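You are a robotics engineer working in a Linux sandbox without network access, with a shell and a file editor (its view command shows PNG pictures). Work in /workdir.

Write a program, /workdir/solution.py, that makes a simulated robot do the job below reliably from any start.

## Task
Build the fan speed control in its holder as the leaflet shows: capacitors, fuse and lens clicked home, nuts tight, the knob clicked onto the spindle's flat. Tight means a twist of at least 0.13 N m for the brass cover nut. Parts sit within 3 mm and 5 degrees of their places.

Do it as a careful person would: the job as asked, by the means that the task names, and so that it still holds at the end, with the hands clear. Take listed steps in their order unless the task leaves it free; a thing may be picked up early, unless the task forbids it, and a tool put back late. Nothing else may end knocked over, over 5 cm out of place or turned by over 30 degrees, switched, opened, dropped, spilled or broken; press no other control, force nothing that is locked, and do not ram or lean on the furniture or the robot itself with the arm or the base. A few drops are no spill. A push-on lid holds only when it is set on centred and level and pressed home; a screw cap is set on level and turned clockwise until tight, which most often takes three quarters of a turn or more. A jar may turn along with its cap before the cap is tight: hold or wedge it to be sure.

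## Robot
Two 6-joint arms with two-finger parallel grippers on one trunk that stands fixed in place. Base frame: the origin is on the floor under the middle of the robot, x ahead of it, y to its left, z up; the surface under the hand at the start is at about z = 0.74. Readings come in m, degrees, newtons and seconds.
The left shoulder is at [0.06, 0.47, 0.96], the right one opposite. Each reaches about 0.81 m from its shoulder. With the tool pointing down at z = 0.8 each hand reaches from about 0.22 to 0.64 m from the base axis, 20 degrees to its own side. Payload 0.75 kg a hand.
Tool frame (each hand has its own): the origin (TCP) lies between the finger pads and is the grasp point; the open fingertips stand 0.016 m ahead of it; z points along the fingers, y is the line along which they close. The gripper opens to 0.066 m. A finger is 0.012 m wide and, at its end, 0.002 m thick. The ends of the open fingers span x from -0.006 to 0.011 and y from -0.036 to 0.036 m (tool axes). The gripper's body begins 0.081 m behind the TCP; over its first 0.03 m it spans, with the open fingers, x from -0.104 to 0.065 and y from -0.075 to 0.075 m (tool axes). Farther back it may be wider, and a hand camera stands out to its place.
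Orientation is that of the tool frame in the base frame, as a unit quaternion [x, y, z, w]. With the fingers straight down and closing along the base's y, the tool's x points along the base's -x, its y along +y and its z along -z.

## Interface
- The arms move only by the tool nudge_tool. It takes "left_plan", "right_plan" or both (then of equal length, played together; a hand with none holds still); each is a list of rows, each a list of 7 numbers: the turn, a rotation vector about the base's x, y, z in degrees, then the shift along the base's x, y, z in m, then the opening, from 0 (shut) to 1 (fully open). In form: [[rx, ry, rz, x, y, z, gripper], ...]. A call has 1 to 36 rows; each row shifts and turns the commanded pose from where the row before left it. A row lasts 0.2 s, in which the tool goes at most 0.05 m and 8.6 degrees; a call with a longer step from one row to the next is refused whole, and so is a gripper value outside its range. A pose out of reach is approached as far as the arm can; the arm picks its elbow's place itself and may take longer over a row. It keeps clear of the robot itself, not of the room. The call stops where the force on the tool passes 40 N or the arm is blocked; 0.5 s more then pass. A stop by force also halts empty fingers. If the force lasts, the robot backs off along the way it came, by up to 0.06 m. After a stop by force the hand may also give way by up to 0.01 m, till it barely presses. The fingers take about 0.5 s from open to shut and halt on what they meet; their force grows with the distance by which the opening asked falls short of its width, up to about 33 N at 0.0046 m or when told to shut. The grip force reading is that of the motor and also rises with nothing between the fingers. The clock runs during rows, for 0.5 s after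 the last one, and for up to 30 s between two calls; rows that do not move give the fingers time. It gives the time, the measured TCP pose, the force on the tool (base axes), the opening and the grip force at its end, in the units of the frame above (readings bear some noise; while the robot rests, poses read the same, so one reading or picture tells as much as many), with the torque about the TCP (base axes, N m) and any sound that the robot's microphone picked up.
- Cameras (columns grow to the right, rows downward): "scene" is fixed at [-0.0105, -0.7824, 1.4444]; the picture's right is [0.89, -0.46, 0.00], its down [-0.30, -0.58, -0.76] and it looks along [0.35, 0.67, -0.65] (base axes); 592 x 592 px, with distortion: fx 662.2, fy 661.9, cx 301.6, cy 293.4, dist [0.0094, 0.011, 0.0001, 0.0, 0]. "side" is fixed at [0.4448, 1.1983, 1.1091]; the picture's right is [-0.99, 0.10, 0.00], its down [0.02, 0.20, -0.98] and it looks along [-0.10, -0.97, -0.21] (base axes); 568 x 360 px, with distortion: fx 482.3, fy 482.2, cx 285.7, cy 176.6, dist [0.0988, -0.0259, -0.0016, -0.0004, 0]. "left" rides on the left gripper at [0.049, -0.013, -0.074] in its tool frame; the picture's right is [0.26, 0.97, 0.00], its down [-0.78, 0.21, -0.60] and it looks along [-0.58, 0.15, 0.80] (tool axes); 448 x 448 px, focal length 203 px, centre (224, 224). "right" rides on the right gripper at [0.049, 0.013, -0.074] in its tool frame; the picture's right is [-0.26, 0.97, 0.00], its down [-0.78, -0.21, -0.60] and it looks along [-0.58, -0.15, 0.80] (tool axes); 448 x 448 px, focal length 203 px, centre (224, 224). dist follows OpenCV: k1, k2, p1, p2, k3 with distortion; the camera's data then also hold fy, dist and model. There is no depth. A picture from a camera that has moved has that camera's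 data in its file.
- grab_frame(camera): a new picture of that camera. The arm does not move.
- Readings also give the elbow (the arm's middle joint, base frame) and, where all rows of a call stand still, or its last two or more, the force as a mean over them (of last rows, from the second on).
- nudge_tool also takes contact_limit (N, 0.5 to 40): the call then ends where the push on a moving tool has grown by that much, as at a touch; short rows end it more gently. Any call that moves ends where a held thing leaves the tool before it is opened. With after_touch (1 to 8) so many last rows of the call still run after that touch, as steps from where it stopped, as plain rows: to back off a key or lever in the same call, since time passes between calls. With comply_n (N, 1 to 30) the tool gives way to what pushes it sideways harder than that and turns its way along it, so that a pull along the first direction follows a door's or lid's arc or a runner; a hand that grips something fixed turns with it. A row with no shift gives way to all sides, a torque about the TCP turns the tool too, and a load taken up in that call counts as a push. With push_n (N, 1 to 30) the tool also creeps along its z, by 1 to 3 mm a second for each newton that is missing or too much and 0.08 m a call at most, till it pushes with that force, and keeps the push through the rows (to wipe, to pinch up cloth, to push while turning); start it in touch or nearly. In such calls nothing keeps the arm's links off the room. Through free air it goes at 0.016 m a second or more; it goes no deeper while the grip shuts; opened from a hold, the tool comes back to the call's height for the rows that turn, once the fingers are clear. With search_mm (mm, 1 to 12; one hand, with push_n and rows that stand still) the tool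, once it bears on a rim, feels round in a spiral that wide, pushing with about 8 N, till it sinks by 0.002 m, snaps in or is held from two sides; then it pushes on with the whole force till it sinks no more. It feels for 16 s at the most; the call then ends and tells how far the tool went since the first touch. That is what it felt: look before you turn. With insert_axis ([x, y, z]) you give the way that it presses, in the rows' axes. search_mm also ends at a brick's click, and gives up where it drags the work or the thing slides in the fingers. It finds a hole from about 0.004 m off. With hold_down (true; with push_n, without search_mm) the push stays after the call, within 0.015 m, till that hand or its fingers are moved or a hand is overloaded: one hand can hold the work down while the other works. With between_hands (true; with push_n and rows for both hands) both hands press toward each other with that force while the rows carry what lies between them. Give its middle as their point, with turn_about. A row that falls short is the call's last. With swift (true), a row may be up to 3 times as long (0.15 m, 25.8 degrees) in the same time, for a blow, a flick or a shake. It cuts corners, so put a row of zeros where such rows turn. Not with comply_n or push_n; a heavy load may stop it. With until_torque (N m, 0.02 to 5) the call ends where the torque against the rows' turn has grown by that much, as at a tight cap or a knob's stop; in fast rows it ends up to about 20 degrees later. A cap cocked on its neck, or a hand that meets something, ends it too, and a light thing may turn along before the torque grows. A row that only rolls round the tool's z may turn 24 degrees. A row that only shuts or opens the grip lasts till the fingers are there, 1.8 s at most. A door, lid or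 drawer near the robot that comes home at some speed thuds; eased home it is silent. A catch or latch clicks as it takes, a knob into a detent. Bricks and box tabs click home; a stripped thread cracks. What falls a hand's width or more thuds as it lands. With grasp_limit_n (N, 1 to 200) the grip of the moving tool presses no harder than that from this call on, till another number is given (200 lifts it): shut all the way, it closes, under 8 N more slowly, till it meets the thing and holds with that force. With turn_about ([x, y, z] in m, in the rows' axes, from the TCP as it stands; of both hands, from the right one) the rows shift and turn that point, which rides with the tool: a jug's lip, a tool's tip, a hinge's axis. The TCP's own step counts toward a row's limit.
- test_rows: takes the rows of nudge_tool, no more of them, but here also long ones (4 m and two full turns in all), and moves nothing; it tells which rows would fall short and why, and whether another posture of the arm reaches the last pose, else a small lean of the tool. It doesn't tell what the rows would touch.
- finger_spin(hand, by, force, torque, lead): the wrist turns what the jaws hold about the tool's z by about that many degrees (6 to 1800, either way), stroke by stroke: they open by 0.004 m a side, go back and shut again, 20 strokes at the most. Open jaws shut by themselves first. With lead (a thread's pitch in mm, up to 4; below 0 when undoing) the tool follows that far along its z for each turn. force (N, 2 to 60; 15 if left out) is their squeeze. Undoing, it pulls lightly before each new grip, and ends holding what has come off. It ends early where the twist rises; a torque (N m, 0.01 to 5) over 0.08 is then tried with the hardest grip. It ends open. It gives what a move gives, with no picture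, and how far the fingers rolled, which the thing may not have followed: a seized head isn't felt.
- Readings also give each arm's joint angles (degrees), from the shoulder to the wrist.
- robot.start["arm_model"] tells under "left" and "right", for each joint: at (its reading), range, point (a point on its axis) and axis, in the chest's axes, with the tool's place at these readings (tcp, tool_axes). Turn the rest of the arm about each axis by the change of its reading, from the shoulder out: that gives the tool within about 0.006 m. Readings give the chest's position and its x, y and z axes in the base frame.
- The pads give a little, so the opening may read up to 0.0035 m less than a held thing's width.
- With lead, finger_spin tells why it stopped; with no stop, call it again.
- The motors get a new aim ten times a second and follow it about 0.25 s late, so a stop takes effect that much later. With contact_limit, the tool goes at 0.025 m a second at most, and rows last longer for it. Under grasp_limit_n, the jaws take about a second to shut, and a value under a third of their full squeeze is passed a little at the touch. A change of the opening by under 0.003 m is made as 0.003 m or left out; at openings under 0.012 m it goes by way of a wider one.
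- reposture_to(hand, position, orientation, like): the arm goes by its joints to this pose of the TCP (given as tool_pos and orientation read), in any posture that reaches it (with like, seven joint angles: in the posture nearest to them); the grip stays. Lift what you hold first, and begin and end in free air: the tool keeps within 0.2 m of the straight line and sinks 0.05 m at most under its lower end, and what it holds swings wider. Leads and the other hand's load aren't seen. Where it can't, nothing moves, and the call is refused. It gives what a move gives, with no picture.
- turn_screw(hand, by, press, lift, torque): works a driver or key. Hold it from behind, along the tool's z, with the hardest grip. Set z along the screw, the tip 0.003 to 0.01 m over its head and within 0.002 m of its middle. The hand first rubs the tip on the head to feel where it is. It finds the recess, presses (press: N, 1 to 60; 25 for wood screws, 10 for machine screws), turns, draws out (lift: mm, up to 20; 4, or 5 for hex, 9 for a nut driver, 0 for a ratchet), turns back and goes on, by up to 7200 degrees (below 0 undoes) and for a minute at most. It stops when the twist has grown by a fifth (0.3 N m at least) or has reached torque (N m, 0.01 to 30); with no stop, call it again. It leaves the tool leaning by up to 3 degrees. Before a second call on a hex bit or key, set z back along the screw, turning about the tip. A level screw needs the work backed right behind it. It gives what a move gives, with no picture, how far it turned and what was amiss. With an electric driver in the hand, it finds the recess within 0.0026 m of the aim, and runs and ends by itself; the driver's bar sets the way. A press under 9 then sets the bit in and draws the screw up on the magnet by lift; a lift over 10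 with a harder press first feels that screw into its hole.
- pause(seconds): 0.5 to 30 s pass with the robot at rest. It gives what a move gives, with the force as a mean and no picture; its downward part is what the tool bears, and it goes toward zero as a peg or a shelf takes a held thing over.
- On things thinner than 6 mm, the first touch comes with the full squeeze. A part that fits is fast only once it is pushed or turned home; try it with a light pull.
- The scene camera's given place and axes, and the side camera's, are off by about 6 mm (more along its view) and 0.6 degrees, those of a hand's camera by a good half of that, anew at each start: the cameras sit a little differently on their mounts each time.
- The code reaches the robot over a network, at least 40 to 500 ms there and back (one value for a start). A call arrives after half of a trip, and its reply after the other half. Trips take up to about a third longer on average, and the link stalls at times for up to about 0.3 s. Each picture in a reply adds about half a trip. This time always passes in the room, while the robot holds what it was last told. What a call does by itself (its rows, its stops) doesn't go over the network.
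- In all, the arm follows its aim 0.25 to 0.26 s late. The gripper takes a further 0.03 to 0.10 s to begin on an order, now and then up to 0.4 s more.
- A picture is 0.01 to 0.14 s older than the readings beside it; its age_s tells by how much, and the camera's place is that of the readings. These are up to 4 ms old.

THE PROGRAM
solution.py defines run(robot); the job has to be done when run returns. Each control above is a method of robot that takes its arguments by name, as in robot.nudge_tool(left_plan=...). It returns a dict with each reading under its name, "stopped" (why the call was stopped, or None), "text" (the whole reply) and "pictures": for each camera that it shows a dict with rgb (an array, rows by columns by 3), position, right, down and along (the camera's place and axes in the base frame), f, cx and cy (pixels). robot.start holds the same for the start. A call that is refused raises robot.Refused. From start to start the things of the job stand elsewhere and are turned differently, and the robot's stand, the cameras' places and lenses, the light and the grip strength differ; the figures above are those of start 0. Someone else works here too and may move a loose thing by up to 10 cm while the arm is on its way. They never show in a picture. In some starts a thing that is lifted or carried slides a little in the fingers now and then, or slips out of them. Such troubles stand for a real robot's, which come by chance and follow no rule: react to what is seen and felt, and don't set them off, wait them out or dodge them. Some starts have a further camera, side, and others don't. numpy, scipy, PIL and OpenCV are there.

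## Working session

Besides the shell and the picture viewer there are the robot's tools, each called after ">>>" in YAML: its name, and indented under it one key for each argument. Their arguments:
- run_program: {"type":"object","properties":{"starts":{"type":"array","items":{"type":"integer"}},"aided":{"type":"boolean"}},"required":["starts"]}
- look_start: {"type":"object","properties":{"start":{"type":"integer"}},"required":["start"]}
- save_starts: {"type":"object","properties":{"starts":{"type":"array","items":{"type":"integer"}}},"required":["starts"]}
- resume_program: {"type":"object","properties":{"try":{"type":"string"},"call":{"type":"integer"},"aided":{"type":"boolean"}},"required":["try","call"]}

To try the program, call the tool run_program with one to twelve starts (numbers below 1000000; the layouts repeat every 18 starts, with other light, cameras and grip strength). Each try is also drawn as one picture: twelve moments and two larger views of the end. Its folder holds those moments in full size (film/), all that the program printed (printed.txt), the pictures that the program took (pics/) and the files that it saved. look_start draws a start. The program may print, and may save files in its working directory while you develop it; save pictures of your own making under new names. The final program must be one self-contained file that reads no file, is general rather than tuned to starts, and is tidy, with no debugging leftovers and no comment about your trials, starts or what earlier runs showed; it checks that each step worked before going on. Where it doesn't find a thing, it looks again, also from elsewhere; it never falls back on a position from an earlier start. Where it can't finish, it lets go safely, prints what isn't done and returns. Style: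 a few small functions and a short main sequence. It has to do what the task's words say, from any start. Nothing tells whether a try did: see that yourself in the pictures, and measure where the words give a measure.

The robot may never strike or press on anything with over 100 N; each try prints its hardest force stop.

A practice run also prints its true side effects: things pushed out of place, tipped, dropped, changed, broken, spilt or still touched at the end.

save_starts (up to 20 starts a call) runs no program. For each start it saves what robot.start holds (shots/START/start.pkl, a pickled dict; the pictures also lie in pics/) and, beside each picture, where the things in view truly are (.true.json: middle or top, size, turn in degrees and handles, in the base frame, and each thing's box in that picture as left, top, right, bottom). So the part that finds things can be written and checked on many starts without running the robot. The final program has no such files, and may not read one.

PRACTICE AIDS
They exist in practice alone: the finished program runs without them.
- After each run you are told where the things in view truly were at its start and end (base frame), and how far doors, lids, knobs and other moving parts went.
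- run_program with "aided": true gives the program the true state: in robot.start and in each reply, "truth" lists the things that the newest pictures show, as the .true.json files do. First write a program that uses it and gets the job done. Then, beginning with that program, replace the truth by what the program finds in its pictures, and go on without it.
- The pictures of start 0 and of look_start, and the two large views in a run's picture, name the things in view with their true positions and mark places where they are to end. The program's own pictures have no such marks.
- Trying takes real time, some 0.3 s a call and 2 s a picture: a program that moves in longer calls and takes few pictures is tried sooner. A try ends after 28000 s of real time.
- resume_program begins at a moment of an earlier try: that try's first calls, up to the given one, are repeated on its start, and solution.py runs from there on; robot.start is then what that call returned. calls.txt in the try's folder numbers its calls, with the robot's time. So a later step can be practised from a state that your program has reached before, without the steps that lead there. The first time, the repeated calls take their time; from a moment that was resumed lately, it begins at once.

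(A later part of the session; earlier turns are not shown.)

```bash
cd /workdir && cat src/arm.py src/room.py
```

```text
# ---------------------------------------------------------------- one arm: readings, calibration and moves

FULL_WIDTH = .0659
# Degrees by which a joint's command must lead it: against sag, and against friction in the way it moves.
SAG, SAG_PER_LOAD = np.array([0, -.14, 0, 0, .05, 0]), np.array([0, -.135, -.165, -.9, -.85, 0])
FRICTION, FRICTION_PER_LOAD = np.array([.26, .09, .05, .25, .2, .4]), np.array([0, .087, .12, 0, 0, 0])
USUAL_LAG = np.array([.3, .25, .35, .6, .5, .9])
COMPLIANCE = np.array([1.3, .22, .25, .6, .6, 4.])  # degrees for each N m
# Likely size of each calibration term: joint offsets, shoulder shift, camera shift and camera turn.
CALIBRATION_SPREAD = np.r_[1, 1, 1, 3.5, 3, 3, [8 * MM] * 3, [.6 * MM] * 3, [.004] * 3]


class Setback(Exception):
    """A step did not work."""


class Arm:
    def __init__(self, robot, side):
        self.robot, self.side, self.sign = robot, side, 1 if side == 'left' else -1
        self.shoulder = np.add(robot.start['arm_model'][side]['point'][1], robot.start['chest position'])
        self.calibration, self.sightings = np.zeros(15), []
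        self.opening, self.load, self.table_colour, self.heard = FULL_WIDTH, None, None, ''
        self.read(robot.start)
        self.aim, self.ways = self.q, np.ones(6)
        self.mount = inverse(self.reported) @ camera_pose(robot.start['pictures'][side])

    def read(self, reply):
        """Take in a reply; the joint angles are sharpened by the finer readings of the tool's pose."""
        get = lambda name: np.array(reply[f'{self.side}_{name}'], float)
        self.reported = pose(Rotation.from_quat(get('orientation')).as_matrix(), get('tool_pos'))
        q = get('joint angles')[[0, 1, 3, 4, 5, 6]] * [-self.sign, 1, 1, -self.sign, 1, -self.sign]
        weight = np.repeat([1 / (.06 * MM), 1 / .0008], 3)
        slope = np.radians(jacobian(self.shoulder, q)) * weight[:, None]
        miss = step_between(chain(self.shoulder, q)[6], self.reported) * weight
        self.q = q + np.linalg.solve(slope.T @ slope + np.eye(6) / .04 ** 2, slope.T @ miss)
        self.width, self.force, self.torque = float(get('gripper_width')), get('force'), get('torque')
        self.heard += reply.get('heard', '')
        self.trouble = reply['stopped'] or next((key for key in reply if 'out of reach' in key or 'leant on' in key), None)

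    def frames(self, q, calibration=None):
        terms = self.calibration if calibration is None else calibration
        return chain(self.shoulder + terms[6:9], q + terms[:6])

    @property
    def tool(self):
        return self.frames(self.q)[6]

    def camera(self, q, calibration=None):
        terms = self.calibration if calibration is None else calibration
        return self.frames(q, terms)[6] @ nudged(self.mount, terms[9:])

    def joints(self, T):
        return joints_for(self.shoulder + self.calibration[6:9], T) - self.calibration[:6]

    def recalibrate(self, base, base_spread):
        """Fit the calibration to all sightings of the base; gives the base's pose, corrected within its spread."""
        q, seen, trust = (np.array(part) for part in zip(*self.sightings))
        roots = np.swapaxes(np.linalg.cholesky(trust), 1, 2)
        placed = lambda scaled: base @ shift(np.r_[scaled[15:17], 0] * base_spread) @ turn(Z, scaled[17] * base_spread * 300)

        def misses(scaled):
            steps = step_between(placed(scaled), self.camera(q, scaled[:15] * CALIBRATION_SPREAD) @ seen)
            errors = (roots @ steps[..., None])[..., 0]
            return np.r_[(errors / (1 + (errors ** 2).sum(1, keepdims=True) / 25) ** .25).ravel(), scaled]

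        best = least_squares(misses, np.r_[self.calibration / CALIBRATION_SPREAD, 0, 0, 0]).x
        self.calibration = best[:15] * CALIBRATION_SPREAD
        return placed(best)

    def look(self):
        picture = self.robot.grab_frame(camera=self.side)['pictures'][self.side]
        view = View(picture, self.camera(self.q), fingers_at(self.tool, self.width, FINGER_MASKS), self.table_colour)
        self.table_colour = view.table_colour
        return view

    def lead(self, q, ways):
        """How far the command must lead the joints at q while they move in the given ways."""
        load = gravity_load(self.shoulder, q)
        return SAG + SAG_PER_LOAD * load + ways * (FRICTION + FRICTION_PER_LOAD * np.abs(load))

    def command(self, aims, **options):
        """Send the joint commands as rows of tool steps."""
        aims = cut_into_rows(self.shoulder, self.aim, cut_into_rows(self.shoulder, self.aim, aims))
        for first in range(0, len(aims), 36):
            batch = np.array([self.aim, *aims[first:first + 36]])
            poses = chain(self.shoulder, batch)[6]
            steps = step_between(poses[:-1], poses[1:])
            rows = np.c_[np.degrees(steps[:, 3:]), steps[:, :3], np.full(len(steps), self.opening / FULL_WIDTH)]
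            self.read(self.robot.nudge_tool(**{f'{self.side}_plan': rows.tolist()}, **options))
            self.aim = batch[-1]
            if self.trouble:
                self.aim = self.q
                raise Setback(f'the {self.side} arm met with trouble: {self.trouble}')

    def follow(self, path, speed=1.):
        """Pass through the joint angles of the path, slowing toward its end. The robot's own idea of the commanded
        pose drifts under load, so an unusual lag at the end is put down to that."""
        points = np.array([self.q, *path])
        lengths = np.r_[0, np.cumsum(row_lengths(self.shoulder, points))] / speed
        count = int(lengths[-1] * 1.3 + 2)
        shares = np.sin(np.linspace(0, np.pi / 2, count + 1)[1:] * .8) / np.sin(np.pi * .4)
        rows = np.array([np.interp(shares * lengths[-1], lengths + np.arange(len(points)) * 1e-9, joint)
                         for joint in points.T]).T
        rows[-1], ways, turning_point = points[-1], [], self.q
        for q in rows:
            moved = np.abs(q - turning_point) > .04
            self.ways = np.where(moved, np.sign(q - turning_point), self.ways)
            turning_point = np.where(moved, q, turning_point)
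            ways.append(self.ways)
        aims = rows + self.lead(rows, np.array(ways))
        self.command([*aims, aims[-1]])
        lag = rows[-1] - self.q
        self.aim = self.aim - lag + lag.clip(-USUAL_LAG, USUAL_LAG)

    def line_to(self, T):
        """Joint angles along the straight way from here to the tool pose T."""
        start, step = self.tool, step_between(self.tool, T)
        count = int(max(np.linalg.norm(step[:3]) / (8 * MM), np.linalg.norm(step[3:]) / .08)) + 1
        return self.joints(np.array([nudged(start, step * (k + 1) / count) for k in range(count)]))

    def glide(self, T, speed=.3):
        self.follow(self.line_to(T), speed)

    def slope(self, point):
        """Shift of a point of the tool, and its turn, for each radian of each joint."""
        slope = jacobian(self.shoulder, self.q + self.calibration[:6])
        slope[:3] -= cross_matrix(self.tool[:3, :3] @ point) @ slope[3:]
        return slope

    def grip(self, width, **options):
        self.opening = np.clip(width, 0, FULL_WIDTH)
        self.command([self.aim] * 3, **options)


class Stroke:
    """A short straight way in to a tool pose. Gone again from the same side it ends alike, despite the joints'
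    friction, so the aim can be corrected by what a point of the tool missed."""

    LENGTH = 11 * MM

    def __init__(self, arm, T, back, point):
        T = shift(3.5 * MM * back) @ T
        self.arm, self.point, self.q = arm, point, arm.joints(T)
        self.line = arm.joints(shift(self.LENGTH * back) @ T) - self.q
        self.out = np.copysign(np.maximum(np.abs(self.line), [0, 0, 0, .7, .7, 0]), self.line)
        self.out[np.abs(self.out) < .25] = 0
        arm.follow([*arm.line_to(shift(self.LENGTH * back) @ T)[:-1], self.q + self.out], .3)
        self.depth = None

    def aims(self, offsets, way):
        self.arm.ways = np.where(self.out, way * np.sign(self.out), self.arm.ways)
        return self.q + offsets + self.arm.lead(self.q, self.arm.ways)

    def go(self, depth=0., force=np.zeros(3)):
        """Draw back, unless already there, and come in; then on by the depth, and press with the force."""
        rows = [] if self.depth is None else list(self.aims(np.outer([.3, .7, 1, 1], self.out), 1))
        rows += list(self.aims(np.outer([.75, .52, .33, .18, .07, 0], self.out), -1))
        self.depth = 0.
        self.press(depth, force, rows)

    def press(self, depth, force, rows=()):
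        """From where the last stroke ended go on to this depth, and bring the force at the point to this one."""
        depths = np.linspace(self.depth, depth, int(abs(depth - self.depth) / MM) + 2)[1:]
        rows = [*rows, *self.aims(-np.outer(depths / self.LENGTH, self.line), -1)]
        push = COMPLIANCE * (force @ self.arm.slope(self.point)[:3])
        if self.depth == depth and len(rows) == 1:
            rows = list(np.linspace(self.arm.aim, rows[0] + push, 6)[1:])
        else:
            rows += list(rows[-1] + np.outer([.3, .6, 1], push)) if push.any() else []
        self.depth = depth
        self.arm.command(rows + rows[-1:] * 2)

    def miss(self, T):
        return step_between(self.arm.tool @ shift(self.point), T @ shift(self.point))

    def correct(self, step):
        """Move the aim by this step; joints that take no part in the stroke move only if they must."""
        weight = np.repeat([1 / (.15 * MM), 1 / .01], 3)
        slope, cost = np.radians(self.arm.slope(self.point)) * weight[:, None], np.where(self.out, .3, 4.)
        for _ in range(2):
            move = np.linalg.solve(slope.T @ slope + np.diag(cost ** 2), slope.T @ (step * weight))
            stuck = (self.out == 0) & (np.abs(move) < .2)
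            cost[stuck] = 1e3
        self.arm.ways = np.where((self.out == 0) & ~stuck, np.sign(move), self.arm.ways)
        self.q = self.q + move

    def reach(self, T, within, tries=4):
        """Repeat the stroke till the point ends within so many mm of where the pose T has it."""
        for k in range(tries):
            self.go()
            miss = self.miss(T)
            report('stroke', mmdeg(miss))
            near = np.linalg.norm(miss[:3] / within) < MM and np.linalg.norm(miss[3:]) < .025
            self.correct(miss * (.4 if near else .7 if k else .95))
            if near:
                break


def row_lengths(shoulder, points):
    """How many rows at full speed each step between the joint angles takes."""
    poses = chain(shoulder, points)[6]
    steps = step_between(poses[:-1], poses[1:])
    return np.max([np.linalg.norm(steps[:, :3], axis=1) / .04, np.linalg.norm(steps[:, 3:], axis=1) / .13,
                   np.abs(np.diff(points, axis=0)).max(1) / 9], axis=0)


def cut_into_rows(shoulder, start, aims):
    points = np.array([start, *aims])
    counts = (row_lengths(shoulder, points) / 1.05).astype(int) + 1
    return np.concatenate([np.linspace(a, b, n + 1)[1:] for a, b, n in zip(points, points[1:], counts)])


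def camera_pose(picture):
    left, _, right = np.linalg.svd(np.transpose([picture[axis] for axis in ('right', 'down', 'along')]))
    return pose(left @ right, picture['position'])


# ---------------------------------------------------------------- what stands where, and ways round it

TABLE_Z, BASE_Z, TRAY_Z = .74, .7595, .752
FINGER_SKINS = [np.r_[Shape(finger.solids[:1]).skin(3.5), Shape(finger.solids[1:]).skin(8)] for finger in FINGERS]
BODY_SKIN = HAND_BODY.skin(13)
UNEXPLORED = Shape([block((0, 1000), (-1000, 1000), (0, 75), TABLE, 500)])
WALL = Shape([block((121, 300), (-900, 900), (0, 900), BACKDROP, 500)])


class Room:
    def __init__(self, robot):
        self.arms = [Arm(robot, 'right'), Arm(robot, 'left')]
        self.things, self.inland, self.fitted = {'stand': (STAND, np.eye(4))}, None, set()

    def pose_of(self, name):
        return self.things[name][1]

    @contextmanager
    def careful(self):
        """Keep well above the table while it isn't known what stands on it."""
        self.things['unexplored'] = (UNEXPLORED, shift(TABLE_Z * Z))
        try:
            yield
        finally:
            del self.things['unexplored']

    def prepare(self, views, *left_out):
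        """Tell the views which things they should show, except those left out."""
        for view in views:
            things = [thing for name, thing in self.things.items() if name not in left_out + ('unexplored',)]
            view.expect(things, BACKDROP if 'table' in self.things else TABLE)
        return views

    def clearance(self, arm, q, width, load=None, ignore=(), far=.025):
        """Least distance, up to far, from the hand, its forearm and its load to all else, for each set of joints."""
        frames = arm.frames(np.atleast_2d(q))
        skins = [skin + side * width / 2 * Y for skin, side in zip(FINGER_SKINS, (-1, 1))] + [BODY_SKIN]
        local = np.concatenate(skins + ([apply(load[1], load[0].skin_points)] if load else []))
        forearm = apply(frames[2], np.outer([.15, .2, .25, .3], Z))
        points = np.concatenate([apply(frames[6], local), forearm], 1).reshape(-1, 3)
        slack = np.tile(np.r_[np.interp(-local[:, 2], [.02, .08], [0, 3 * MM]), [.035] * 4], len(forearm))
        distance, floor = np.minimum(points[:, 2] - TABLE_Z - slack, far), points[:, 2] - slack - far
        for name, (shape, T) in self.things.items():
            if name not in ignore and name != 'table':
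                corners = apply(T, shape.corners)
                near = np.flatnonzero(floor < corners[:, 2].max())
                for k, (low, high) in enumerate(zip(corners.min(0)[:2], corners.max(0))):
                    near = near[np.abs(points[near, k] - (low + high) / 2) < (high - low) / 2 + slack[near] + far]
                gaps = shape.distance(apply(inverse(T), points[near]), slack[near] + far) - slack[near]
                distance[near] = np.minimum(distance[near], gaps)
        return distance.reshape(len(forearm), -1).min(1)

    def route(self, arm, goal, ignore=()):
        """Joint angles that lead to the goal clear of everything, or None."""
        check = lambda q: self.clearance(arm, q, arm.opening if arm.load is None else arm.width, arm.load, ignore)
        ends = np.array([arm.q, goal])
        if not ((JOINT_LOW - 3 < goal) & (goal < JOINT_HIGH + [3, .5, 3, 3, 3, 3])).all():
            return None
        end_room, end_points = check(ends), arm.frames(ends)[6][:, :3, 3]
        lifts = sorted(product((0, 7, 15, 28, 45), repeat=2), key=sum)
        for lift, tuck in [(lift, tuck) for tuck in (0, .5, 1) for lift in lifts]:
            vias = ends - np.outer(lift, np.eye(6)[1])
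            vias[:, 1:3] += tuck * ([-15, 115] - vias[:, 1:3])
            corners = np.array([ends[0], *vias, ends[1]])
            path = np.concatenate([np.linspace(a, b, int(n * 4) + 2)[1:] for a, b, n in
                                   zip(corners, corners[1:], row_lengths(arm.shoulder, corners))])
            away = np.linalg.norm(arm.frames(path)[6][:, None, :3, 3] - end_points, axis=2)
            needed = np.minimum((end_room - 2 * MM + .2 * away).min(1), 14 * MM)
            if (check(path[::4]) >= needed[::4]).all() and (check(path) >= needed).all():
                return path
        return None

    def travel(self, arm, goal, ignore=()):
        path = self.route(arm, goal, ignore)
        if path is None:
            raise Setback(f'no free way for the {arm.side} arm')
        arm.follow(path, 1. if arm.load is None else .7)

    def park(self, arm):
        self.travel(arm, arm.joints(hand_pose([.26, .42 * arm.sign, 1.02], -15 * arm.sign)))

    def take_turn(self, arm):
        """Clear the other arm out of the way."""
        other = self.arms[arm is self.arms[0]]
        if other.tool[1, 3] * other.sign < .38 or other.tool[2, 3] < .98:
            self.park(other)


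def strain(q):
    """How near joint angles come to their limits; infinite beyond them."""
    margin = np.minimum(q - JOINT_LOW, JOINT_HIGH - q)
    return np.where(margin.min(-1) > 0, np.exp(-margin.clip(0) / 10).sum(-1), np.inf)
```

```bash
cd /workdir && cat src/vision.py src/models.py src/parts.py
```

```text
# ---------------------------------------------------------------- pictures

BARE, TABLE, WOOD, BROWN, BOARD, RED, YELLOW, BLUE, WHITE, BRASS, STEEL, BLACK, CREAM, FINGER, BACKDROP = range(-1, 14)
FAMILIES = (WHITE, STEEL, CREAM, BLACK, BARE), (YELLOW, BRASS), (RED,), (BLUE,), (WOOD,), (BLACK, BROWN)
# paint: colour (log red/green, log green/blue), its least and greatest share, its spread, and the
# darkest and lightest log brightness beside the table's
PAINTS = {TABLE: ((-.21, .09), .85, 1.25, .04, -1.1, .5), WOOD: ((.16, .25), .8, 1.2, .04, -.7, .6),
          BROWN: ((.17, .02), .65, 1.35, .045, -1., -.1), BOARD: ((-.55, .24), .7, 1.15, .07, -.9, .3),
          RED: ((.8, .03), .5, 1.7, .12, -.9, .7), YELLOW: ((.16, .83), .62, 1.6, .1, -.6, .8),
          BLUE: ((-.38, -.47), .45, 1.5, .11, -1., .6), WHITE: ((-.04, -.05), 0, 2.5, .045, -.05, 1.),
          BRASS: ((.2, .58), .76, 1.7, .08, -.9, .7), STEEL: ((.03, .05), -1, 2, .06, -.8, .5),
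          BLACK: ((-.04, -.08), 0, 1.5, .06, -3., -.42), CREAM: ((.01, .09), .7, 1.5, .05, -.25, .8),
          FINGER: ((-.03, -.05), 0, 2, .06, -3., -.3), BACKDROP: ((0, -.03), -2, 2.5, .045, -.3, 1.)}
PAIRS = np.array([[1., -1, 0], [0, 1, -1]]).T
Fit = namedtuple('Fit', 'pose information share length')


class View:
    """A hand camera's picture, with the camera's pose and the things that may hide others in it."""

    def __init__(self, picture, camera, fingers, table_colour):
        self.rgb = picture['rgb'].astype(np.float32)
        self.focal, self.centre = picture['f'], np.array([picture['cx'], picture['cy']]) - .5
        self.camera, self.fingers, self.maps = camera, fingers, {}
        self.expect([])
        logs = np.log(cv2.GaussianBlur(self.rgb, (0, 0), .7) + 12)
        colour = np.dstack([logs @ PAIRS, logs.max(2)]).astype(np.float32)
        self.table_colour = table_colour
        if table_colour is None:
            green = (colour[..., 0] < -.05) & (colour[..., 1] > .05) & (colour[..., 1] - colour[..., 0] > .22)
            self.table_colour = np.median(colour[green], 0) if green.any() else np.r_[PAINTS[TABLE][0], 5]
        for tolerance in (.09, .05):
            table = np.linalg.norm(colour[..., :2] - self.table_colour[:2], axis=2) < tolerance
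            if table.mean() > .03:
                self.table_colour = np.r_[np.median(colour[table, :2], 0), np.percentile(colour[table, 2], 65)]
        self.colour = colour - (self.table_colour - [*PAINTS[TABLE][0], 0]).astype(np.float32)

    def project(self, points):
        local = (points - self.camera[:3, 3]) @ self.camera[:3, :3]
        return local[..., :2] / np.maximum(local[..., 2:], 1e-3) * self.focal + self.centre

    def rays(self, pixels):
        return unit(np.c_[(pixels - self.centre) / self.focal, np.ones(len(pixels))]) @ self.camera[:3, :3].T

    def inside(self, pixels, border=3):
        return (np.abs(pixels - self.centre) < self.centre - border).all(-1)

    def expect(self, things, beyond=TABLE):
        """Note which known things the picture should show, besides the fingers, and what lies beyond them."""
        self.hiders = self.fingers + list(things)
        size = self.rgb.shape[0]
        grid = np.stack(np.meshgrid(*[np.arange(1.5, size, 4)] * 2), -1)
        depth, paint = cast(self.hiders, self.camera[:3, 3], self.rays(grid.reshape(-1, 2)))
        self.expected = np.where(np.isfinite(depth), paint, beyond).reshape(grid.shape[:2])

    def unexplained(self, paint):
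        """0 where a finger, the backdrop or a known thing of about this paint should be, else 1."""
        alike = [FINGER, BACKDROP] + [other for family in FAMILIES if paint in family for other in family]
        known = cv2.dilate(np.float32(np.isin(self.expected, alike)), np.ones((3, 3)))
        return 1 - cv2.resize(known, self.rgb.shape[:2], interpolation=cv2.INTER_NEAREST)

    def strangeness(self):
        """How unlike each pixel is to what should be there, from 0 to 1."""
        spread_out = lambda mask: cv2.resize(cv2.dilate(np.float32(mask), np.ones((3, 3))), self.rgb.shape[:2])
        return 1 - np.max([spread_out(self.expected == paint) * (np.sqrt(self.likeness(paint)) if paint in PAINTS else 1)
                           for paint in np.unique(self.expected)], 0)

    def likeness(self, paint):
        """How much each pixel looks like the paint, from 0 to 1."""
        if paint not in self.maps:
            hue, least, most, spread, darkest, lightest = PAINTS[paint]
            hue, light = np.float32(hue), self.colour[..., 2]
            share = np.clip(self.colour[..., :2] @ hue / (hue @ hue), least, most)
            off = ((self.colour[..., :2] - share[..., None] * hue) ** 2).sum(2) / spread ** 2
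            self.maps[paint] = np.exp(-.5 * (off + ((light - light.clip(darkest, lightest)) / .15) ** 2))
        return self.maps[paint]


def sample(image, pixels):
    pixels = pixels.astype(np.float32)
    return cv2.remap(image, pixels[..., 0], pixels[..., 1], cv2.INTER_LINEAR, borderMode=cv2.BORDER_REPLICATE)


def seen_edges(view, shape, T):
    """The shape's edge points in sight: place, pixel, tangent in pixels and the paints on both sides."""
    eye = view.camera[:3, 3]
    edges = shape.edges[shape.outline(apply(inverse(T), eye))]
    points = apply(T, edges[:, 0])
    pixels = view.project(points)
    keep = view.inside(pixels)
    points, pixels = points[keep], pixels[keep]
    tangents = view.project(points + edges[keep, 1] @ T[:3, :3].T) - pixels
    across = 1.2 * unit(tangents) @ [[0, 1], [-1, 0]]
    rays = view.rays(np.concatenate([pixels, pixels - across, pixels + across]))
    own_depth, own_paint = (a.reshape(3, -1) for a in cast([(shape, T)], eye, rays))
    depth, paint = (a.reshape(3, -1) for a in cast(view.hiders, eye, rays))
    distance = np.linalg.norm(points - eye, axis=1)
    keep = (own_depth[0] > distance - .3 * MM) & (depth.min(0) > distance - .5 * MM) & (paint != FINGER).all(0)
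    paints = np.where(own_depth < depth, own_paint, paint)[1:]
    return points[keep], pixels[keep], tangents[keep], paints[:, keep]


def edge_candidates(view, pixels, tangents, paints, reach):
    """For each edge point the three likeliest offsets of the edge in the picture, with their scores."""
    along = unit(tangents)[:, None]
    steps = np.arange(-np.ceil(reach) - 2, np.ceil(reach) + 2.1, .5)
    lines = pixels[:, None] + steps[:, None] * (along @ [[0, 1], [-1, 0]])
    profile = sum(sample(view.rgb, lines + k * along) for k in (-.8, 0, .8)) / 3
    change = np.linalg.norm(profile[:, 5:-1] - profile[:, 1:-5] + profile[:, 4:-2] - profile[:, 2:-4], axis=2)
    change /= np.sqrt(profile[:, 3:-3].mean(2) + 20)
    looks = np.zeros(paints.shape + steps.shape)
    for paint in np.unique(paints[paints >= 0]):
        rows = (paints == paint).any(0)
        like = sample(view.likeness(paint), lines[rows])
        for side in (0, 1):
            mine, theirs = paints[side, rows, None], paints[1 - side, rows, None]
            backing = (mine <= WOOD) & (theirs == paint) & (mine != paint)
            looks[side, rows] = np.maximum(looks[side, rows], (mine == paint) * like + backing * (1 - .8 * like) * np.where(mine < 0, 1, .7))
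    before, peak, after = change[:, :-2], change[:, 1:-1], change[:, 2:]
    score = ((peak >= before) & (peak > after)) * peak ** 2 / (peak ** 2 + 9)
    score = score * (.25 + .75 * looks[0, :, :-8]) * (.25 + .75 * looks[1, :, 8:])
    offset = steps[4:-4] + .25 * (before - after) / np.minimum(before - 2 * peak + after, -1e-6)
    best = np.argsort(-score, axis=1)[:, :3]
    return np.take_along_axis(offset, best, 1), np.take_along_axis(score, best, 1)


def edge_terms(view, shape, T, reach):
    """How each edge point moves across itself with the pose, where it may lie, and its weight."""
    points, pixels, tangents, paints = seen_edges(view, shape, T)
    if len(points) == 0:
        return np.zeros((0, 6)), np.zeros((0, 3)), np.zeros((0, 3)), np.zeros(0)
    across = unit(tangents) @ [[0, 1], [-1, 0]]
    slope = np.stack([((view.project(points + 1e-6 * e) - pixels) * across).sum(1) for e in np.eye(3)], 1) * 1e6
    slope = np.c_[slope, np.cross(points - T[:3, 3], slope)]
    weight = np.minimum(np.linalg.norm(tangents, axis=1) / 3, 1)
    return (slope, *edge_candidates(view, pixels, tangents, paints, reach), weight)


def spread(shifts, turns, frame=np.eye(4)):
    """Information matrix of a pose that is known to so many mm and degrees along the frame's axes."""
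    sigma = np.r_[np.ones(3) * shifts * MM, np.radians(np.ones(3) * turns)]
    axes = np.kron(np.eye(2), frame[:3, :3])
    return axes @ np.diag(sigma ** -2.) @ axes.T


def refine(views, shape, T, prior, reaches=(5, 3, 2, 1.5), centre=None):
    """Fit the pose to the edges in the views. Gives the pose, its information, the share of edges found and their length."""
    centre = T if centre is None else centre
    shapes = shape if isinstance(shape, list) else [shape] * len(views)
    for reach in reaches:
        terms = [edge_terms(view, seen, T, reach) for view, seen in zip(views, shapes)]
        slope, offset, score, weight = (np.concatenate(part) for part in zip(*terms))
        step, pull = np.zeros(6), prior @ step_between(T, centre)
        for sigma in np.geomspace(reach / 1.5, max(reach / 4, .45), 5):
            belief = score * np.exp(-.5 * ((offset - (slope @ step)[:, None]) / sigma) ** 2)
            belief /= belief.sum(1, keepdims=True) + .08
            found = weight * belief.sum(1)
            information = slope.T @ (slope * found[:, None])
            step = np.linalg.solve(information + prior, slope.T @ (weight * (belief * offset).sum(1)) + pull)
        T = nudged(T, step)
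    return Fit(T, information, found.sum() / (weight.sum() + 2), weight.sum())


# ---------------------------------------------------------------- the hand, the base and the parts

def finger_shape(side, margin=0.):
    m = margin
    blade = [(x, y, 15.5 + m) for x in (8.25 + m, -1.4 - m) for y in (.1 - m, 2.5 + m)]
    blade += [(19 + m, 4.6 - m, -35), (19 + m, 23 + m, -35), (-24.4 - m, 6.3 - m, -50), (-24.4 - m, 25 + m, -50)]
    knuckle = [(x, y, z) for y in (5 - m, 30 + m) for x, z in
               ((18, -34), (28 + m, -46), (29 + m, -55), (22, -81), (-20, -81), (-26 - m, -55), (-23, -50))]
    return Shape([Solid(np.multiply(corners, (1, side, 1)), FINGER) for corners in (blade, knuckle)])


def fingers_at(tool, width, shapes):
    return [(shape, tool @ shift(side * width / 2 * Y)) for shape, side in zip(shapes, (-1, 1))]


def pad(x, y, half_x, half_y, paint):
    return block((x - half_x, x + half_x), (y - half_y, y + half_y), (-.1, .04), paint)


def base_shape():
    solids = [block((-54.8, 54.8), (-84.7, 84.7), (-7, 0), BROWN, 2.5), block((-43.5, 45), (7.1, 81.1), (-.1, .02), BOARD),
              pad(28.5, 42, 8.2, 18.2, BLUE), pad(0, 42, 7.2, 16.2, YELLOW), pad(-28.5, 42, 6.7, 14.2, RED),
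              pad(0, 71, 17.5, 7.1, WHITE), rod(6.4, (0, 10), BRASS, (0, -38)), rod(2.25, (0, 7), STEEL, (-18.7, -38), 12)]
    for side in (-1, 1):
        sockets = ((28.5, 42 + 12 * side), (0, 42 + 10 * side), (-28.5, 42 + 8 * side), (11 * side, 71))
        solids += [rod(4.05, (0, 7), BRASS, at, 16) for at in sockets]
        solids += [rod(2.15, (0, 36.5), STEEL, (43.6 * side, 8), 12),
                   lathe([(2.45, 36.5), (2.45, 48.5), (1.5, 50.5)], STEEL, (43.6 * side, 8), 12)]
    return Shape(solids)


def holder_shape():
    solids = [block((-67.5, 67.5), (-97.8, 97.8), (-19, -7), WOOD, 2.5)]
    for side in (-1, 1):
        solids += [block((55.5 * side, 67.5 * side), (-44.7, 44.7), (-7, -2.2), WOOD, 2.5),
                   block((-29.7, 29.7), (85.5 * side, 97.8 * side), (-7, -2.2), WOOD, 2.5)]
    return Shape(solids)


FINGERS = [finger_shape(side) for side in (-1, 1)]
FINGER_MASKS = [finger_shape(side, 1.) for side in (-1, 1)]
BASE, HOLDER = base_shape(), holder_shape()
FIXTURE = Shape(BASE.solids + HOLDER.solids)
TRAY = Shape([block((-75, 75), (-120, 120), (-12, 0), WOOD, 3), block((34, 49), (-13, 112), (0, 8), WOOD, 3),
              block((20, 63), (-54, -38.5), (0, 8), WOOD, 3), block((34, 46), (-99, -87), (0, 10), BARE, 50)]
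             + [rod(2, (0, 10), STEEL, (-43, y), 8) for y in (14, 54, 94)])
LEAFLET, ANY_LEAFLET = (Shape([Solid([(x, y, z) for y in (-half, half) for x, z in ((0, 0), (121, 0), (121, 295))], BACKDROP, 6)])
                        for half in (210, 340))
LEAFLET_FOOT = Shape([block((0, 40), (-210, 210), (0, 2), BACKDROP, 99), block((-14, 40), (-240, 240), (0, 1), TABLE, 99)])
HAND_BODY = Shape([block(x, y, z, FINGER, 50) for x, y, z in (
    ((-106, -58), (-25, 25), (-140, -81)), ((-60, -15), (-25, 25), (-140, -95)), ((-24, 24), (-75, 75), (-102, -81)),
    ((-30, 30), (-42, 42), (-150, -95)), ((20, 66), (-28, 28), (-110, -74)))] + [rod(42, (-235, -140), FINGER, sides=8)])
STAND = Shape([block((-200, 188), (-650, 650), (700, 838), BACKDROP, 500)])


# ---------------------------------------------------------------- the parts, their places and ways to hold them

FINGERTIP = np.array([3.4, 0, 15.5]) * MM
UP, FLAT, DOWN = turn(X, [0, 90, 180])


def pinches(centre, axes, width, depths, cost=0., fitting=True):
    """Grasps that close along the axes round the centre, from all sides: (tool pose, width, cost, good for fitting)."""
    rows = []
    for axis, pitch, flip, depth in product(axes, np.arange(0, 360, 7.5), (0, 180), depths):
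        across = np.cross(axis, Z) if abs(axis[2]) < .5 else X
        frame = pose(np.c_[across, axis, np.cross(across, axis)], np.multiply(centre, MM))
        tool = frame @ turn(Y, pitch) @ turn(Z, flip) @ shift(depth * MM * Z - FINGERTIP)
        rows.append((tool, width * MM, cost + .1 * (depths[-1] - depth), fitting))
    return rows


def level_axes(angles):
    return [turn(Z, angle)[:3, 0] for angle in angles]


class Part:
    """place: its pose on the base. twins: how many turns about z look alike. entry: mm above its place at which it
    first meets the rest. press: the force in N that clicks it home, if it clicks."""

    def __init__(self, name, solids, place, twins, rests, grasps, entry, press=0, stops=1, lines=()):
        self.name, self.shape, self.place, self.entry, self.press = name, Shape(solids), place, entry * MM, press
        self.twins, self.rests, self.all_grasps = turn(Z, np.arange(twins) * 360 / twins), rests, grasps
        self.paint, self.stops, self.lines = solids[0].paint, rests[:stops], np.array(lines) * MM
        self.pointed = len(lines) == 1
        self.look_alikes = turn(Z, np.arange(0, 360, 15)) if self.pointed else self.twins

    @cached_property
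    def grasps(self):
        """Tool poses, widths, costs and fitness for fitting of the grasps in which only the pads touch the part."""
        tools, widths, costs, fitting = (np.array(column) for column in zip(*self.all_grasps))
        points = apply(inverse(tools), self.shape.skin_points)
        free = HAND_BODY.distance(points).min(1) > 4 * MM
        for finger, side in zip(FINGERS, (-1, 1)):
            free &= finger.distance(points - side * (widths[:, None, None] / 2 + 2.5 * MM) * Y, 2 * MM).min(1) > MM
        return tools[free], widths[free], costs[free], fitting[free]

    def resting(self, rest, position):
        """Its pose when it rests in this way with its middle above the position."""
        centred = rest @ shift(-self.shape.middle)
        return shift(position - apply(centred, self.shape.corners)[:, 2].min() * Z) @ centred


def at(x, y, z, yaw=0):
    return shift(np.array([x, y, z]) * MM) @ turn(Z, yaw)


def plug_body(paint, width, depth, height, span):
    return [block((-width / 2, width / 2), (-depth / 2, depth / 2), (0, height), paint)] + [
        lathe([(.95, 0), (.95, -5), (.5, -6)], STEEL, (x, 0), 8) for x in (-span / 2, span / 2)]


def pin_lines(span):
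    return [((x, 0, -1.8), (x, 0, -5.2)) for x in (-span / 2, span / 2)]


def capacitor(colour, paint, width, depth, height, span, x):
    middle, depths = (0, 0, height / 2), (0, 2, 4.5)
    grasps = pinches(middle, [X], width, depths) + pinches(middle, [Y], depth, depths, .3)
    grasps += pinches((0, 0, height - 6), [Y], depth, depths, .5) + pinches(middle, [Z], height, depths, .5, False)
    return Part(f'{colour} capacitor', plug_body(paint, width, depth, height, span), at(x, 42, 7, 90), 2,
                [FLAT, turn(Y, 90), DOWN], grasps, 6, 25, 2, pin_lines(span))


def fuse():
    solids = plug_body(WHITE, 33.7, 12.4, 8.8, 22) + [block((-12.8, 12.8), (-3.8, 3.8), (8.8, 20.9), WHITE)]
    grasps = pinches((0, 0, 15.5), [X], 25.6, (0, 2, 4)) + pinches((0, 0, 5.5), [X], 33.7, (0, 2, 4), .2)
    grasps += pinches((0, 0, 15), [Y], 7.6, (0, 2, 4), .3) + pinches((0, 0, 10), [Z], 20.9, (0, 2, 4), .5, False)
    return Part('fuse', solids, at(0, 71, 7), 2, [FLAT, turn(Y, 90), DOWN], grasps, 6, 25, 2, pin_lines(22))


def disc():
    top = (8.3, 8.43)
    solids = [rod(28.1, (0, 8.4), WHITE, sides=40), rod(6.5, top, BARE), rod(2.4, top, BARE, (-19, 0), 12)]
    solids += [rod(3.64, (8.3, 8.7), BRASS, 19 * axis[:2], 16) for axis in level_axes(range(-80, 81, 40))]
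    return Part('contact disc', solids, at(0, -38, 0), 1, [UP], pinches((0, 0, 5), level_axes(range(0, 180, 10)), 56.2, (0, 2)), 10)


def spindle():
    solids = [rod(7.9, (8.7, 15.9), BLACK), rod(2.9, (0, 8.7), STEEL, sides=16), rod(2.9, (15.9, 58.5), STEEL, sides=16),
              block((7.4, 22.5), (-3.1, 3.1), (10, 11), BRASS)]
    axes = level_axes(range(0, 180, 15))
    return Part('spindle', solids, at(0, -38, 1.3), 1, [UP] + [turn(X, 96) @ turn(Z, roll) for roll in range(-10, 200, 35)],
                pinches((0, 0, 28), axes, 5.8, (2, 7)), 8.7)


def spring():
    return Part('spring', [rod(6.2, (0, 15.6), STEEL)], at(0, -38, 17.2), 24, [UP, FLAT],
                pinches((0, 0, 8.5), [X], 12.6, (2, 4.5)) + pinches((0, 0, 7.8), [Z], 15.6, (2, 4.5), .5, False), 42.6)


def cover():
    solids = [block((-55, 55), (-85, 85), (0, 37.8), CREAM, 3), rod(26.8, (37.8, 45.8), CREAM, (0, -38), 40),
              rod(3.3, (45.7, 45.83), BARE, (0, -38), 16),
              lathe([(4.1, 37.8), (4.1, 44.3), (2.8, 46.3)], CREAM, (16, 52), 16)]
    solids += [rod(2.8, (37.7, 37.83), BARE, (x, 8), 16) for x in (-44, 44)]
    grasps = sum((pinches((0, -38, 42.7), level_axes([90 + off]), 53.6, (0, 1.5, 3), abs(off) / 30)
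                  for off in range(-30, 31, 10)), [])
    return Part('cover', solids, at(0, 0, 0), 1, [UP], grasps, 24)


def nut(name, x):
    solids = [lathe([(8, 11.6), (8.8, 12.6), (8.8, 23), (8, 24)], BRASS), rod(5.45, (0, 11.6), BRASS),
              rod(2.8, (-.03, .1), BARE, sides=12)]
    grasps = pinches((0, 0, 18), [X], 17.6, (2, 4.5, 7)) + pinches((0, 0, 12), [Z], 24, (2, 4.5), .5, False)
    return Part(name, solids, at(x, 8, 37.8), 24, [FLAT, DOWN, UP], grasps, 12.7)


def lens():
    solids = [lathe([(7.9, 0), (7.9, 10.1), (5.1, 13.7)], RED), rod(4, (-.03, .1), BARE, sides=12)]
    return Part('lens', solids, at(16, 52, 37.8), 24, [UP, FLAT, DOWN],
                pinches((0, 0, 6.5), [X], 15.8, (0, 2, 4.5)), 8.5, 25)


def knob():
    solids = [lathe([(15.7, 0), (15.7, 15), (13.7, 17.7)], BLACK, sides=32), block((3, 13.7), (-1.3, 1.3), (17.6, 17.9), WHITE)]
    grasps = pinches((0, 0, 8), level_axes(range(0, 180, 10)), 31.4, (2, 5))
    return Part('knob', solids, at(0, -38, 47), 1, [UP], grasps, 13, 25, lines=[((4.5, 0, 17.9), (12, 0, 17.9))])


PARTS = [capacitor('blue', BLUE, 33.6, 13.5, 23.7, 24, 28.5), capacitor('yellow', YELLOW, 29.8, 11.4, 20.9, 20, 0),
         capacitor('red', RED, 25.7, 10.4, 17.7, 16, -28.5), fuse(), disc(), spindle(), spring(), cover(),
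         nut('near nut', -44), nut('far nut', 44), lens(), knob()]
```

```bash
cd /workdir && cat src/setup.py src/plan.py
```

```text
# ---------------------------------------------------------------- getting to know the hands and the table

CHART_STEP = 3 * MM
CHART = np.stack(np.meshgrid(np.arange(.12, .9, CHART_STEP), np.arange(-.75, .75, CHART_STEP), indexing='ij'), -1)


def chart(views, paints, height):
    """Maps from above of how much the plane at this height looks like each paint, and of where it was seen."""
    points = np.dstack([CHART, np.full(CHART.shape[:2], height)])
    total = 0
    for view in views:
        pixels = view.project(points)
        layers = np.dstack([sample(view.likeness(paint), pixels) for paint in paints] + [np.ones(pixels.shape[:2])])
        weight = (.3 / np.linalg.norm(points - view.camera[:3, 3], axis=2)) ** 3 * view.inside(pixels)
        total = total + layers * (sample(view.unexplained(paints[0]), pixels) * weight)[..., None]
    return np.float32(total / np.maximum(total[..., -1:], .4))


def spot(views, shape, paints, height, yaws, where=1):
    """The level pose at which the shape's top view best matches the charts, and the share of it that does."""
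    maps = chart(views, paints, height) * np.atleast_3d(where)
    half = int(np.linalg.norm((shape.high - shape.low)[:2]) / 2 / CHART_STEP) + 6
    grid = np.dstack([*np.mgrid[-half:half + 1, -half:half + 1] * CHART_STEP, np.full((2 * half + 1,) * 2, -50.)])
    middle = shift(shape.middle * [1, 1, 0])
    top = cast([(shape, inverse(middle))], 50 * Z, unit(grid.reshape(-1, 3)))[1].reshape(grid.shape[:2])
    masks = np.float32([top == paint for paint in paints])
    stamps = np.dstack([mask - (cv2.dilate(mask, np.ones((9, 9))) - mask) * .7 for mask in masks])
    maps = np.pad(np.float32(maps[..., :-1] - .15 * maps[..., -1:]), ((half, half), (half, half), (0, 0)))
    best = (-np.inf,)
    for yaw in yaws:
        turned = cv2.warpAffine(stamps, cv2.getRotationMatrix2D((half, half), float(yaw), 1), top.shape)
        scores = cv2.matchTemplate(maps, turned, cv2.TM_CCORR)
        best = max(best, (scores.max(), yaw, np.unravel_index(scores.argmax(), scores.shape)))
    return shift(np.r_[CHART[best[2]], height]) @ turn(Z, best[1]) @ inverse(middle), best[0] / masks.sum()


def find_mount(arm, views):
    """Fit the camera's place on the hand to the fingers' edges in (view, opening) pairs."""
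    tool, eye = arm.tool, (arm.tool @ arm.mount)[:3, :3]
    blades = []
    for view, width in views:
        view.camera, view.hiders = tool @ arm.mount, []
        blades.append(Shape([Solid(finger.solids[0].corners / MM + side * width / 2 / MM * Y, FINGER)
                             for finger, side in zip(FINGERS, (-1, 1))]))
    fits = [refine([view for view, _ in views], blades, shift(depth * MM * eye[:, 2]) @ tool, spread(8, .25),
                   (16, 11, 7, 4, 3, 2, 1.5), tool) for depth in (-8, 0, 8)]
    best = max(fits, key=lambda fit: fit.share)
    arm.mount = inverse(best.pose) @ tool @ arm.mount
    return best.share


def sight_base(room, arm, base_spread, yaws):
    """Look at the base and, if it shows well, improve the arm's calibration with it."""
    view = arm.look()
    guess, match = spot([view], FIXTURE, (BROWN, BOARD, WOOD), BASE_Z, yaws)
    T, information, share, _ = refine([view], FIXTURE, guess, spread(15, 4), (12, 9, 6, 4, 3, 2, 1.5, 1.5))
    report('sight', arm.side, match, share, view=view, T=T)
    if match < .2 or share < .4:
        return False
    trust = np.linalg.inv(np.linalg.inv(information + spread(15, 4)) + np.linalg.inv(spread(.4, .15)))
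    arm.sightings.append((arm.q, inverse(view.camera) @ T, trust))
    base = arm.recalibrate(room.pose_of('base') if 'base' in room.things else guess, base_spread)
    room.things['base'] = (FIXTURE, base)
    return True


def lookouts(arm, target, distance, headings, tilts, flips, row=-.45):
    """Tool poses from which the camera has the target at this distance, in the free part of its picture."""
    heading, tilt, flip = np.array(list(product(headings, tilts, flips)), float).T
    return hand_pose(target, heading, tilt, flip) @ shift(-apply(arm.mount, distance * unit(np.array([0, row, 1]))))


def first_look(room, arm):
    """Find the base and the camera's place on the hand, from well above the table."""
    for x, y, tilt in ((.3, .02, 15), (.38, .02, 25), (.28, .15, 5), (.33, -.1, 20), (.4, .2, 20)):
        room.travel(arm, arm.joints(hand_pose([x, y * arm.sign, 1.], 0, tilt)))
        if not arm.sightings:
            views = []
            for width in (.03, FULL_WIDTH):
                arm.grip(width)
                views.append((arm.look(), arm.width))
            share = find_mount(arm, views)
            for view, _ in views: report('mount', arm.side, share, step_between(MOUNT0[arm.side], arm.mount) * 1e3, view=view, mount=MOUNT0[arm.side])
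        if sight_base(room, arm, .05 if arm is room.arms[0] else 0, range(-180, 180, 6)):
            return
    raise Setback('the base is not to be seen')


def calibrate(room, arm):
    """Look at the base from postures that differ as much as they can."""
    base = room.pose_of('base')
    yaw = np.degrees(np.arctan2(base[1, 0], base[0, 0]))
    poses = np.concatenate([lookouts(arm, base[:3, 3], distance, range(-90, 91, 15), (10, 25, 40, 55), (0, 180), -.55)
                            for distance in (.2, .25)])
    q = arm.joints(poses)
    q = q[(strain(q) < .6) & (poses[:, 2, 3] > .85)]
    q = q[room.clearance(arm, q, FULL_WIDTH) > 18 * MM]
    tour = [arm.q]
    for _ in range(8):
        gaps = np.linalg.norm((q[:, None] - tour) * [2, 1, 1, 1, 1.5, .4], axis=2).min(1)
        tour.append(q[gaps.argmax()])
    for goal in sorted(tour[1:], key=lambda q: abs(q[5] - arm.q[5])):
        room.travel(arm, goal)
        sight_base(room, arm, .05 if arm is room.arms[0] else 0, yaw + np.arange(-8, 9, 4))


def look_at(room, arm, target, distance, unlike=(), row=-.45):
    """A picture of the target from as straight above as the arm can, or from a new side; None if out of reach."""
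    poses = lookouts(arm, target, distance, range(-180, 180, 15), range(0, 56, 9), (0, 180), row)
    q = arm.joints(poses)
    sights = unit(target - (poses @ arm.mount)[:, :3, 3])
    cost = strain(q) + 2 * (1 + sights[:, 2]) + np.abs(q - arm.q).max(1) / 250
    for view in unlike:
        cost += 3 * np.exp(-(np.linalg.norm(sights - unit(target - view.camera[:3, 3]), axis=1) / .45) ** 2)
    for k in np.argsort(cost)[:60]:
        if np.isfinite(cost[k]) and room.clearance(arm, q[k], arm.opening, arm.load)[0] > 10 * MM:
            room.take_turn(arm)
            if room.route(arm, q[k]) is not None:
                room.travel(arm, q[k])
                return arm.look()
    return None


def survey(room, arm):
    """Pictures of the arm's half of the table."""
    views = []
    for k, across in enumerate((.02, .17, .32, .47)):
        for ahead in (-.11, .05)[::(-1) ** k]:
            view = look_at(room, arm, room.pose_of('base')[:3, 3] + [ahead, across * arm.sign, 0], .22)
            views += [view] if view else []
    return views


def get_to_know(room):
    """Calibrate both arms on the base, and find the furniture and the parts."""
    views = []
    with room.careful():
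        for arm in room.arms:
            room.take_turn(arm)
            first_look(room, arm)
            room.things['leaflet'] = (ANY_LEAFLET, room.pose_of('base') @ shift([.08, 0, TABLE_Z - BASE_Z]))
            calibrate(room, arm)
            report('calibration', arm.side, len(arm.sightings), arm.calibration * np.r_[[1] * 6, [1e3] * 6, [57] * 3], cal=arm.calibration, mount=arm.mount, base=room.pose_of('base'))
            views += survey(room, arm)
    del room.things['leaflet']
    map_furniture(room, views)
    for part in sorted(PARTS, key=lambda part: -np.prod(np.sort(np.ptp(part.shape.solids[0].corners, axis=0))[1:])):
        find_among(room, views, part)
    for view in views: report('survey', view=view)


# ---------------------------------------------------------------- choosing grasps, and stops on the table between them

HAND_HULL = np.r_[FINGERS[0].corners, FINGERS[1].corners, HAND_BODY.corners]
BACK_OFF, LIFT, COST_PER_CARRY = 45 * MM, 35 * MM, 1.5
Carry = namedtuple('Carry', 'arm grasp width opening pick target last')


def stops_for(room, part):
    """Poses on the table with room round them: near the part, and near the base on both sides."""
    spots = np.dstack([CHART, np.full(CHART.shape[:2], TABLE_Z)])
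    gaps = np.min([shape.distance(apply(inverse(T), spots + 6 * MM * Z)).clip(None, .03)
                   for name, (shape, T) in room.things.items() if name not in (part.name, 'table')], 0).astype(np.float32)
    wishes = [apply(room.pose_of(part.name), part.shape.middle)]
    wishes += [apply(room.pose_of('base'), np.array([-.115, y, 0])) for y in (0, -.05, .05, -.12, .12, -.22, .22)]
    distances = np.linalg.norm(CHART - np.array(wishes)[:, None, None, :2], axis=-1) + 9 * (room.inland < 35 * MM)
    stops, half = [], int(np.linalg.norm(part.shape.high - part.shape.middle) / CHART_STEP) + 1
    for rest in part.stops:
        for yaw in range(0, 1 if len(part.twins) > 2 and abs(rest[2, 2]) > .9 else 360, 15):
            T, footprint = part.resting(turn(Z, yaw) @ rest, 0 * Z), np.zeros((2 * half + 1,) * 2, np.uint8)
            corners = np.int32(apply(T, part.shape.corners)[:, 1::-1] / CHART_STEP + half + .5)
            free = cv2.erode(gaps, cv2.fillConvexPoly(footprint, cv2.convexHull(corners), 1))
            costs = (distances - free + 9 * (free < 7 * MM)).reshape(len(wishes), -1)
            stops += [shift(spots.reshape(-1, 3)[k]) @ T for k in set(costs.argmin(1)[costs.min(1) < 1])]
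    return stops


def reach_costs(arm, part, stands):
    """Rough cost of each twin and grasp for the part at each of the poses, seeing only the table and the joints."""
    grasps, widths = part.grasps[:2]
    twins = stands[:, None] @ part.twins
    ups = np.einsum('sti,gij->stgj', twins[..., 2, :], grasps).astype(np.float32)
    costs = np.full(ups.shape[:-1], np.inf, np.float32)
    index = np.nonzero((ups[..., 2] < -.45) & (np.abs(ups[..., 1]) < .6))
    up = ups[index]
    lowest = (up[:, :3] @ np.float32(HAND_HULL.T)).min(1) + up[:, 3] - np.abs(up[:, 1]) * widths[index[2]] / 2
    index = tuple(k[lowest > TABLE_Z + .5 * MM] for k in index)
    tools = twins[index[:2]] @ grasps[index[2]]
    slant = 1 + tools[:, 2, :3] @ arm.mount[:3, 2]
    costs[index] = strain(arm.joints(tools)) + slant * np.where(index[0] == len(stands) - 1, 1, .3) + 2 * np.abs(tools[:, 2, 1])
    return costs


def room_cost(room, arm, part, tool, width, rise, spares):
    """Cost of the lack of room for coming to this tool pose and rising from it, and the opening to come with."""
    q = arm.joints(np.array([tool @ shift(-share * BACK_OFF * Z) for share in (0, .2, .5, 1)]
                            + [shift(share * rise * Z) @ tool for share in (.3, .6, 1)]))
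    if not np.isfinite(strain(q)).all() or np.abs(q - q[0]).max() > 45:
        return np.inf, width
    options = [(np.inf, width)]
    for spare, cost in spares:
        opening = min(width + spare * MM, FULL_WIDTH)
        for count in (1, len(q)):
            gap = room.clearance(arm, q[:count], opening, ignore=[part.name], far=8 * MM).min()
            if gap < .3 * MM:
                return min(options)
        options.append((cost + 1.5 * np.exp(-gap / (1.5 * MM)), opening))
    return min(options)


def cheapest_chain(costs, grasp_costs):
    """The cheapest carries, as (arm, grasp, from, to), that lead from the first pose to the last; and their cost."""
    value, choices = np.r_[np.full(costs.shape[1] - 1, np.inf), 0].astype(np.float32), []
    for _ in range(4):
        onward = costs + value[:, None]
        total = costs + (onward.min(1) + grasp_costs + COST_PER_CARRY)[:, None]
        choices.append((onward, total))
        value = np.minimum(value, total.min((0, 2)))
        if np.isfinite(value[0]) and len(choices) > 1:
            break
    chain, here = [], 0
    while np.isfinite(value[0]) and here != len(value) - 1:
        onward, total = choices.pop()
        arm, grasp = np.unravel_index(total[:, here].argmin(), total[:, here].shape)
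        chain.append((arm, grasp, here, onward[arm, :, grasp].argmin()))
        here = chain[-1][3]
    return chain, value[0]


def plan_carries(room, part, stands, shunned):
    """The first carry of the cheapest chain over these poses that has room everywhere, and the chain's cost."""
    grasps, widths, grasp_costs, fitting = part.grasps
    costs = np.array([reach_costs(arm, part, stands) for arm in room.arms])
    costs[:, -1, :, ~fitting] = np.inf
    costs[:, -1] += np.float32(shunned(part, grasps))
    useful = np.flatnonzero((np.isfinite(costs).any(2).sum(1) > 1).any(0))
    costs, checked = costs[..., useful], {}
    least = costs.min(2)
    while len(useful):
        chain, total = cheapest_chain(least, np.float32(grasp_costs[useful]))
        if not chain:
            break
        ends = [(a, s, costs[a, s, :, g].argmin(), g) for a, g, *pair in chain for s in pair]
        if all(end in checked for end in ends):
            (a, g, _, target), (tool, opening) = chain[0], checked[ends[0]]
            return Carry(room.arms[a], grasps[useful[g]], widths[useful[g]], opening, tool,
                         stands[target] @ part.twins[ends[1][2]], target == len(stands) - 1), total
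        for a, s, t, g in [end for end in (ends[0], *ends[::-1]) if end not in checked][:1]:
            tool, last = stands[s] @ part.twins[t] @ grasps[useful[g]], s == len(stands) - 1
            cost, opening = room_cost(room, room.arms[a], part, tool, widths[useful[g]], part.entry + 12 * MM if last else LIFT,
                                      [(5, 0)] if last else [(7, .3), (13, 0)])
            checked[a, s, t, g] = tool, opening
            costs[a, s, t, g] += cost
            least[a, s, g] = costs[a, s, :, g].min()
    return None, np.inf


def next_carry(room, part, goal, shunned=lambda part, grasps: 0):
    """Take the part straight to its goal if that is easy, else by way of the table."""
    now = room.pose_of(part.name)
    direct = plan_carries(room, part, np.array([now, goal]), shunned)
    if direct[1] < 2 * COST_PER_CARRY + 1.5:
        return direct[0]
    carry, _ = plan_carries(room, part, np.array([now, *stops_for(room, part), goal]), shunned)
    if carry is None:
        raise Setback(f'no grasp takes the {part.name} to its place')
    return carry
```

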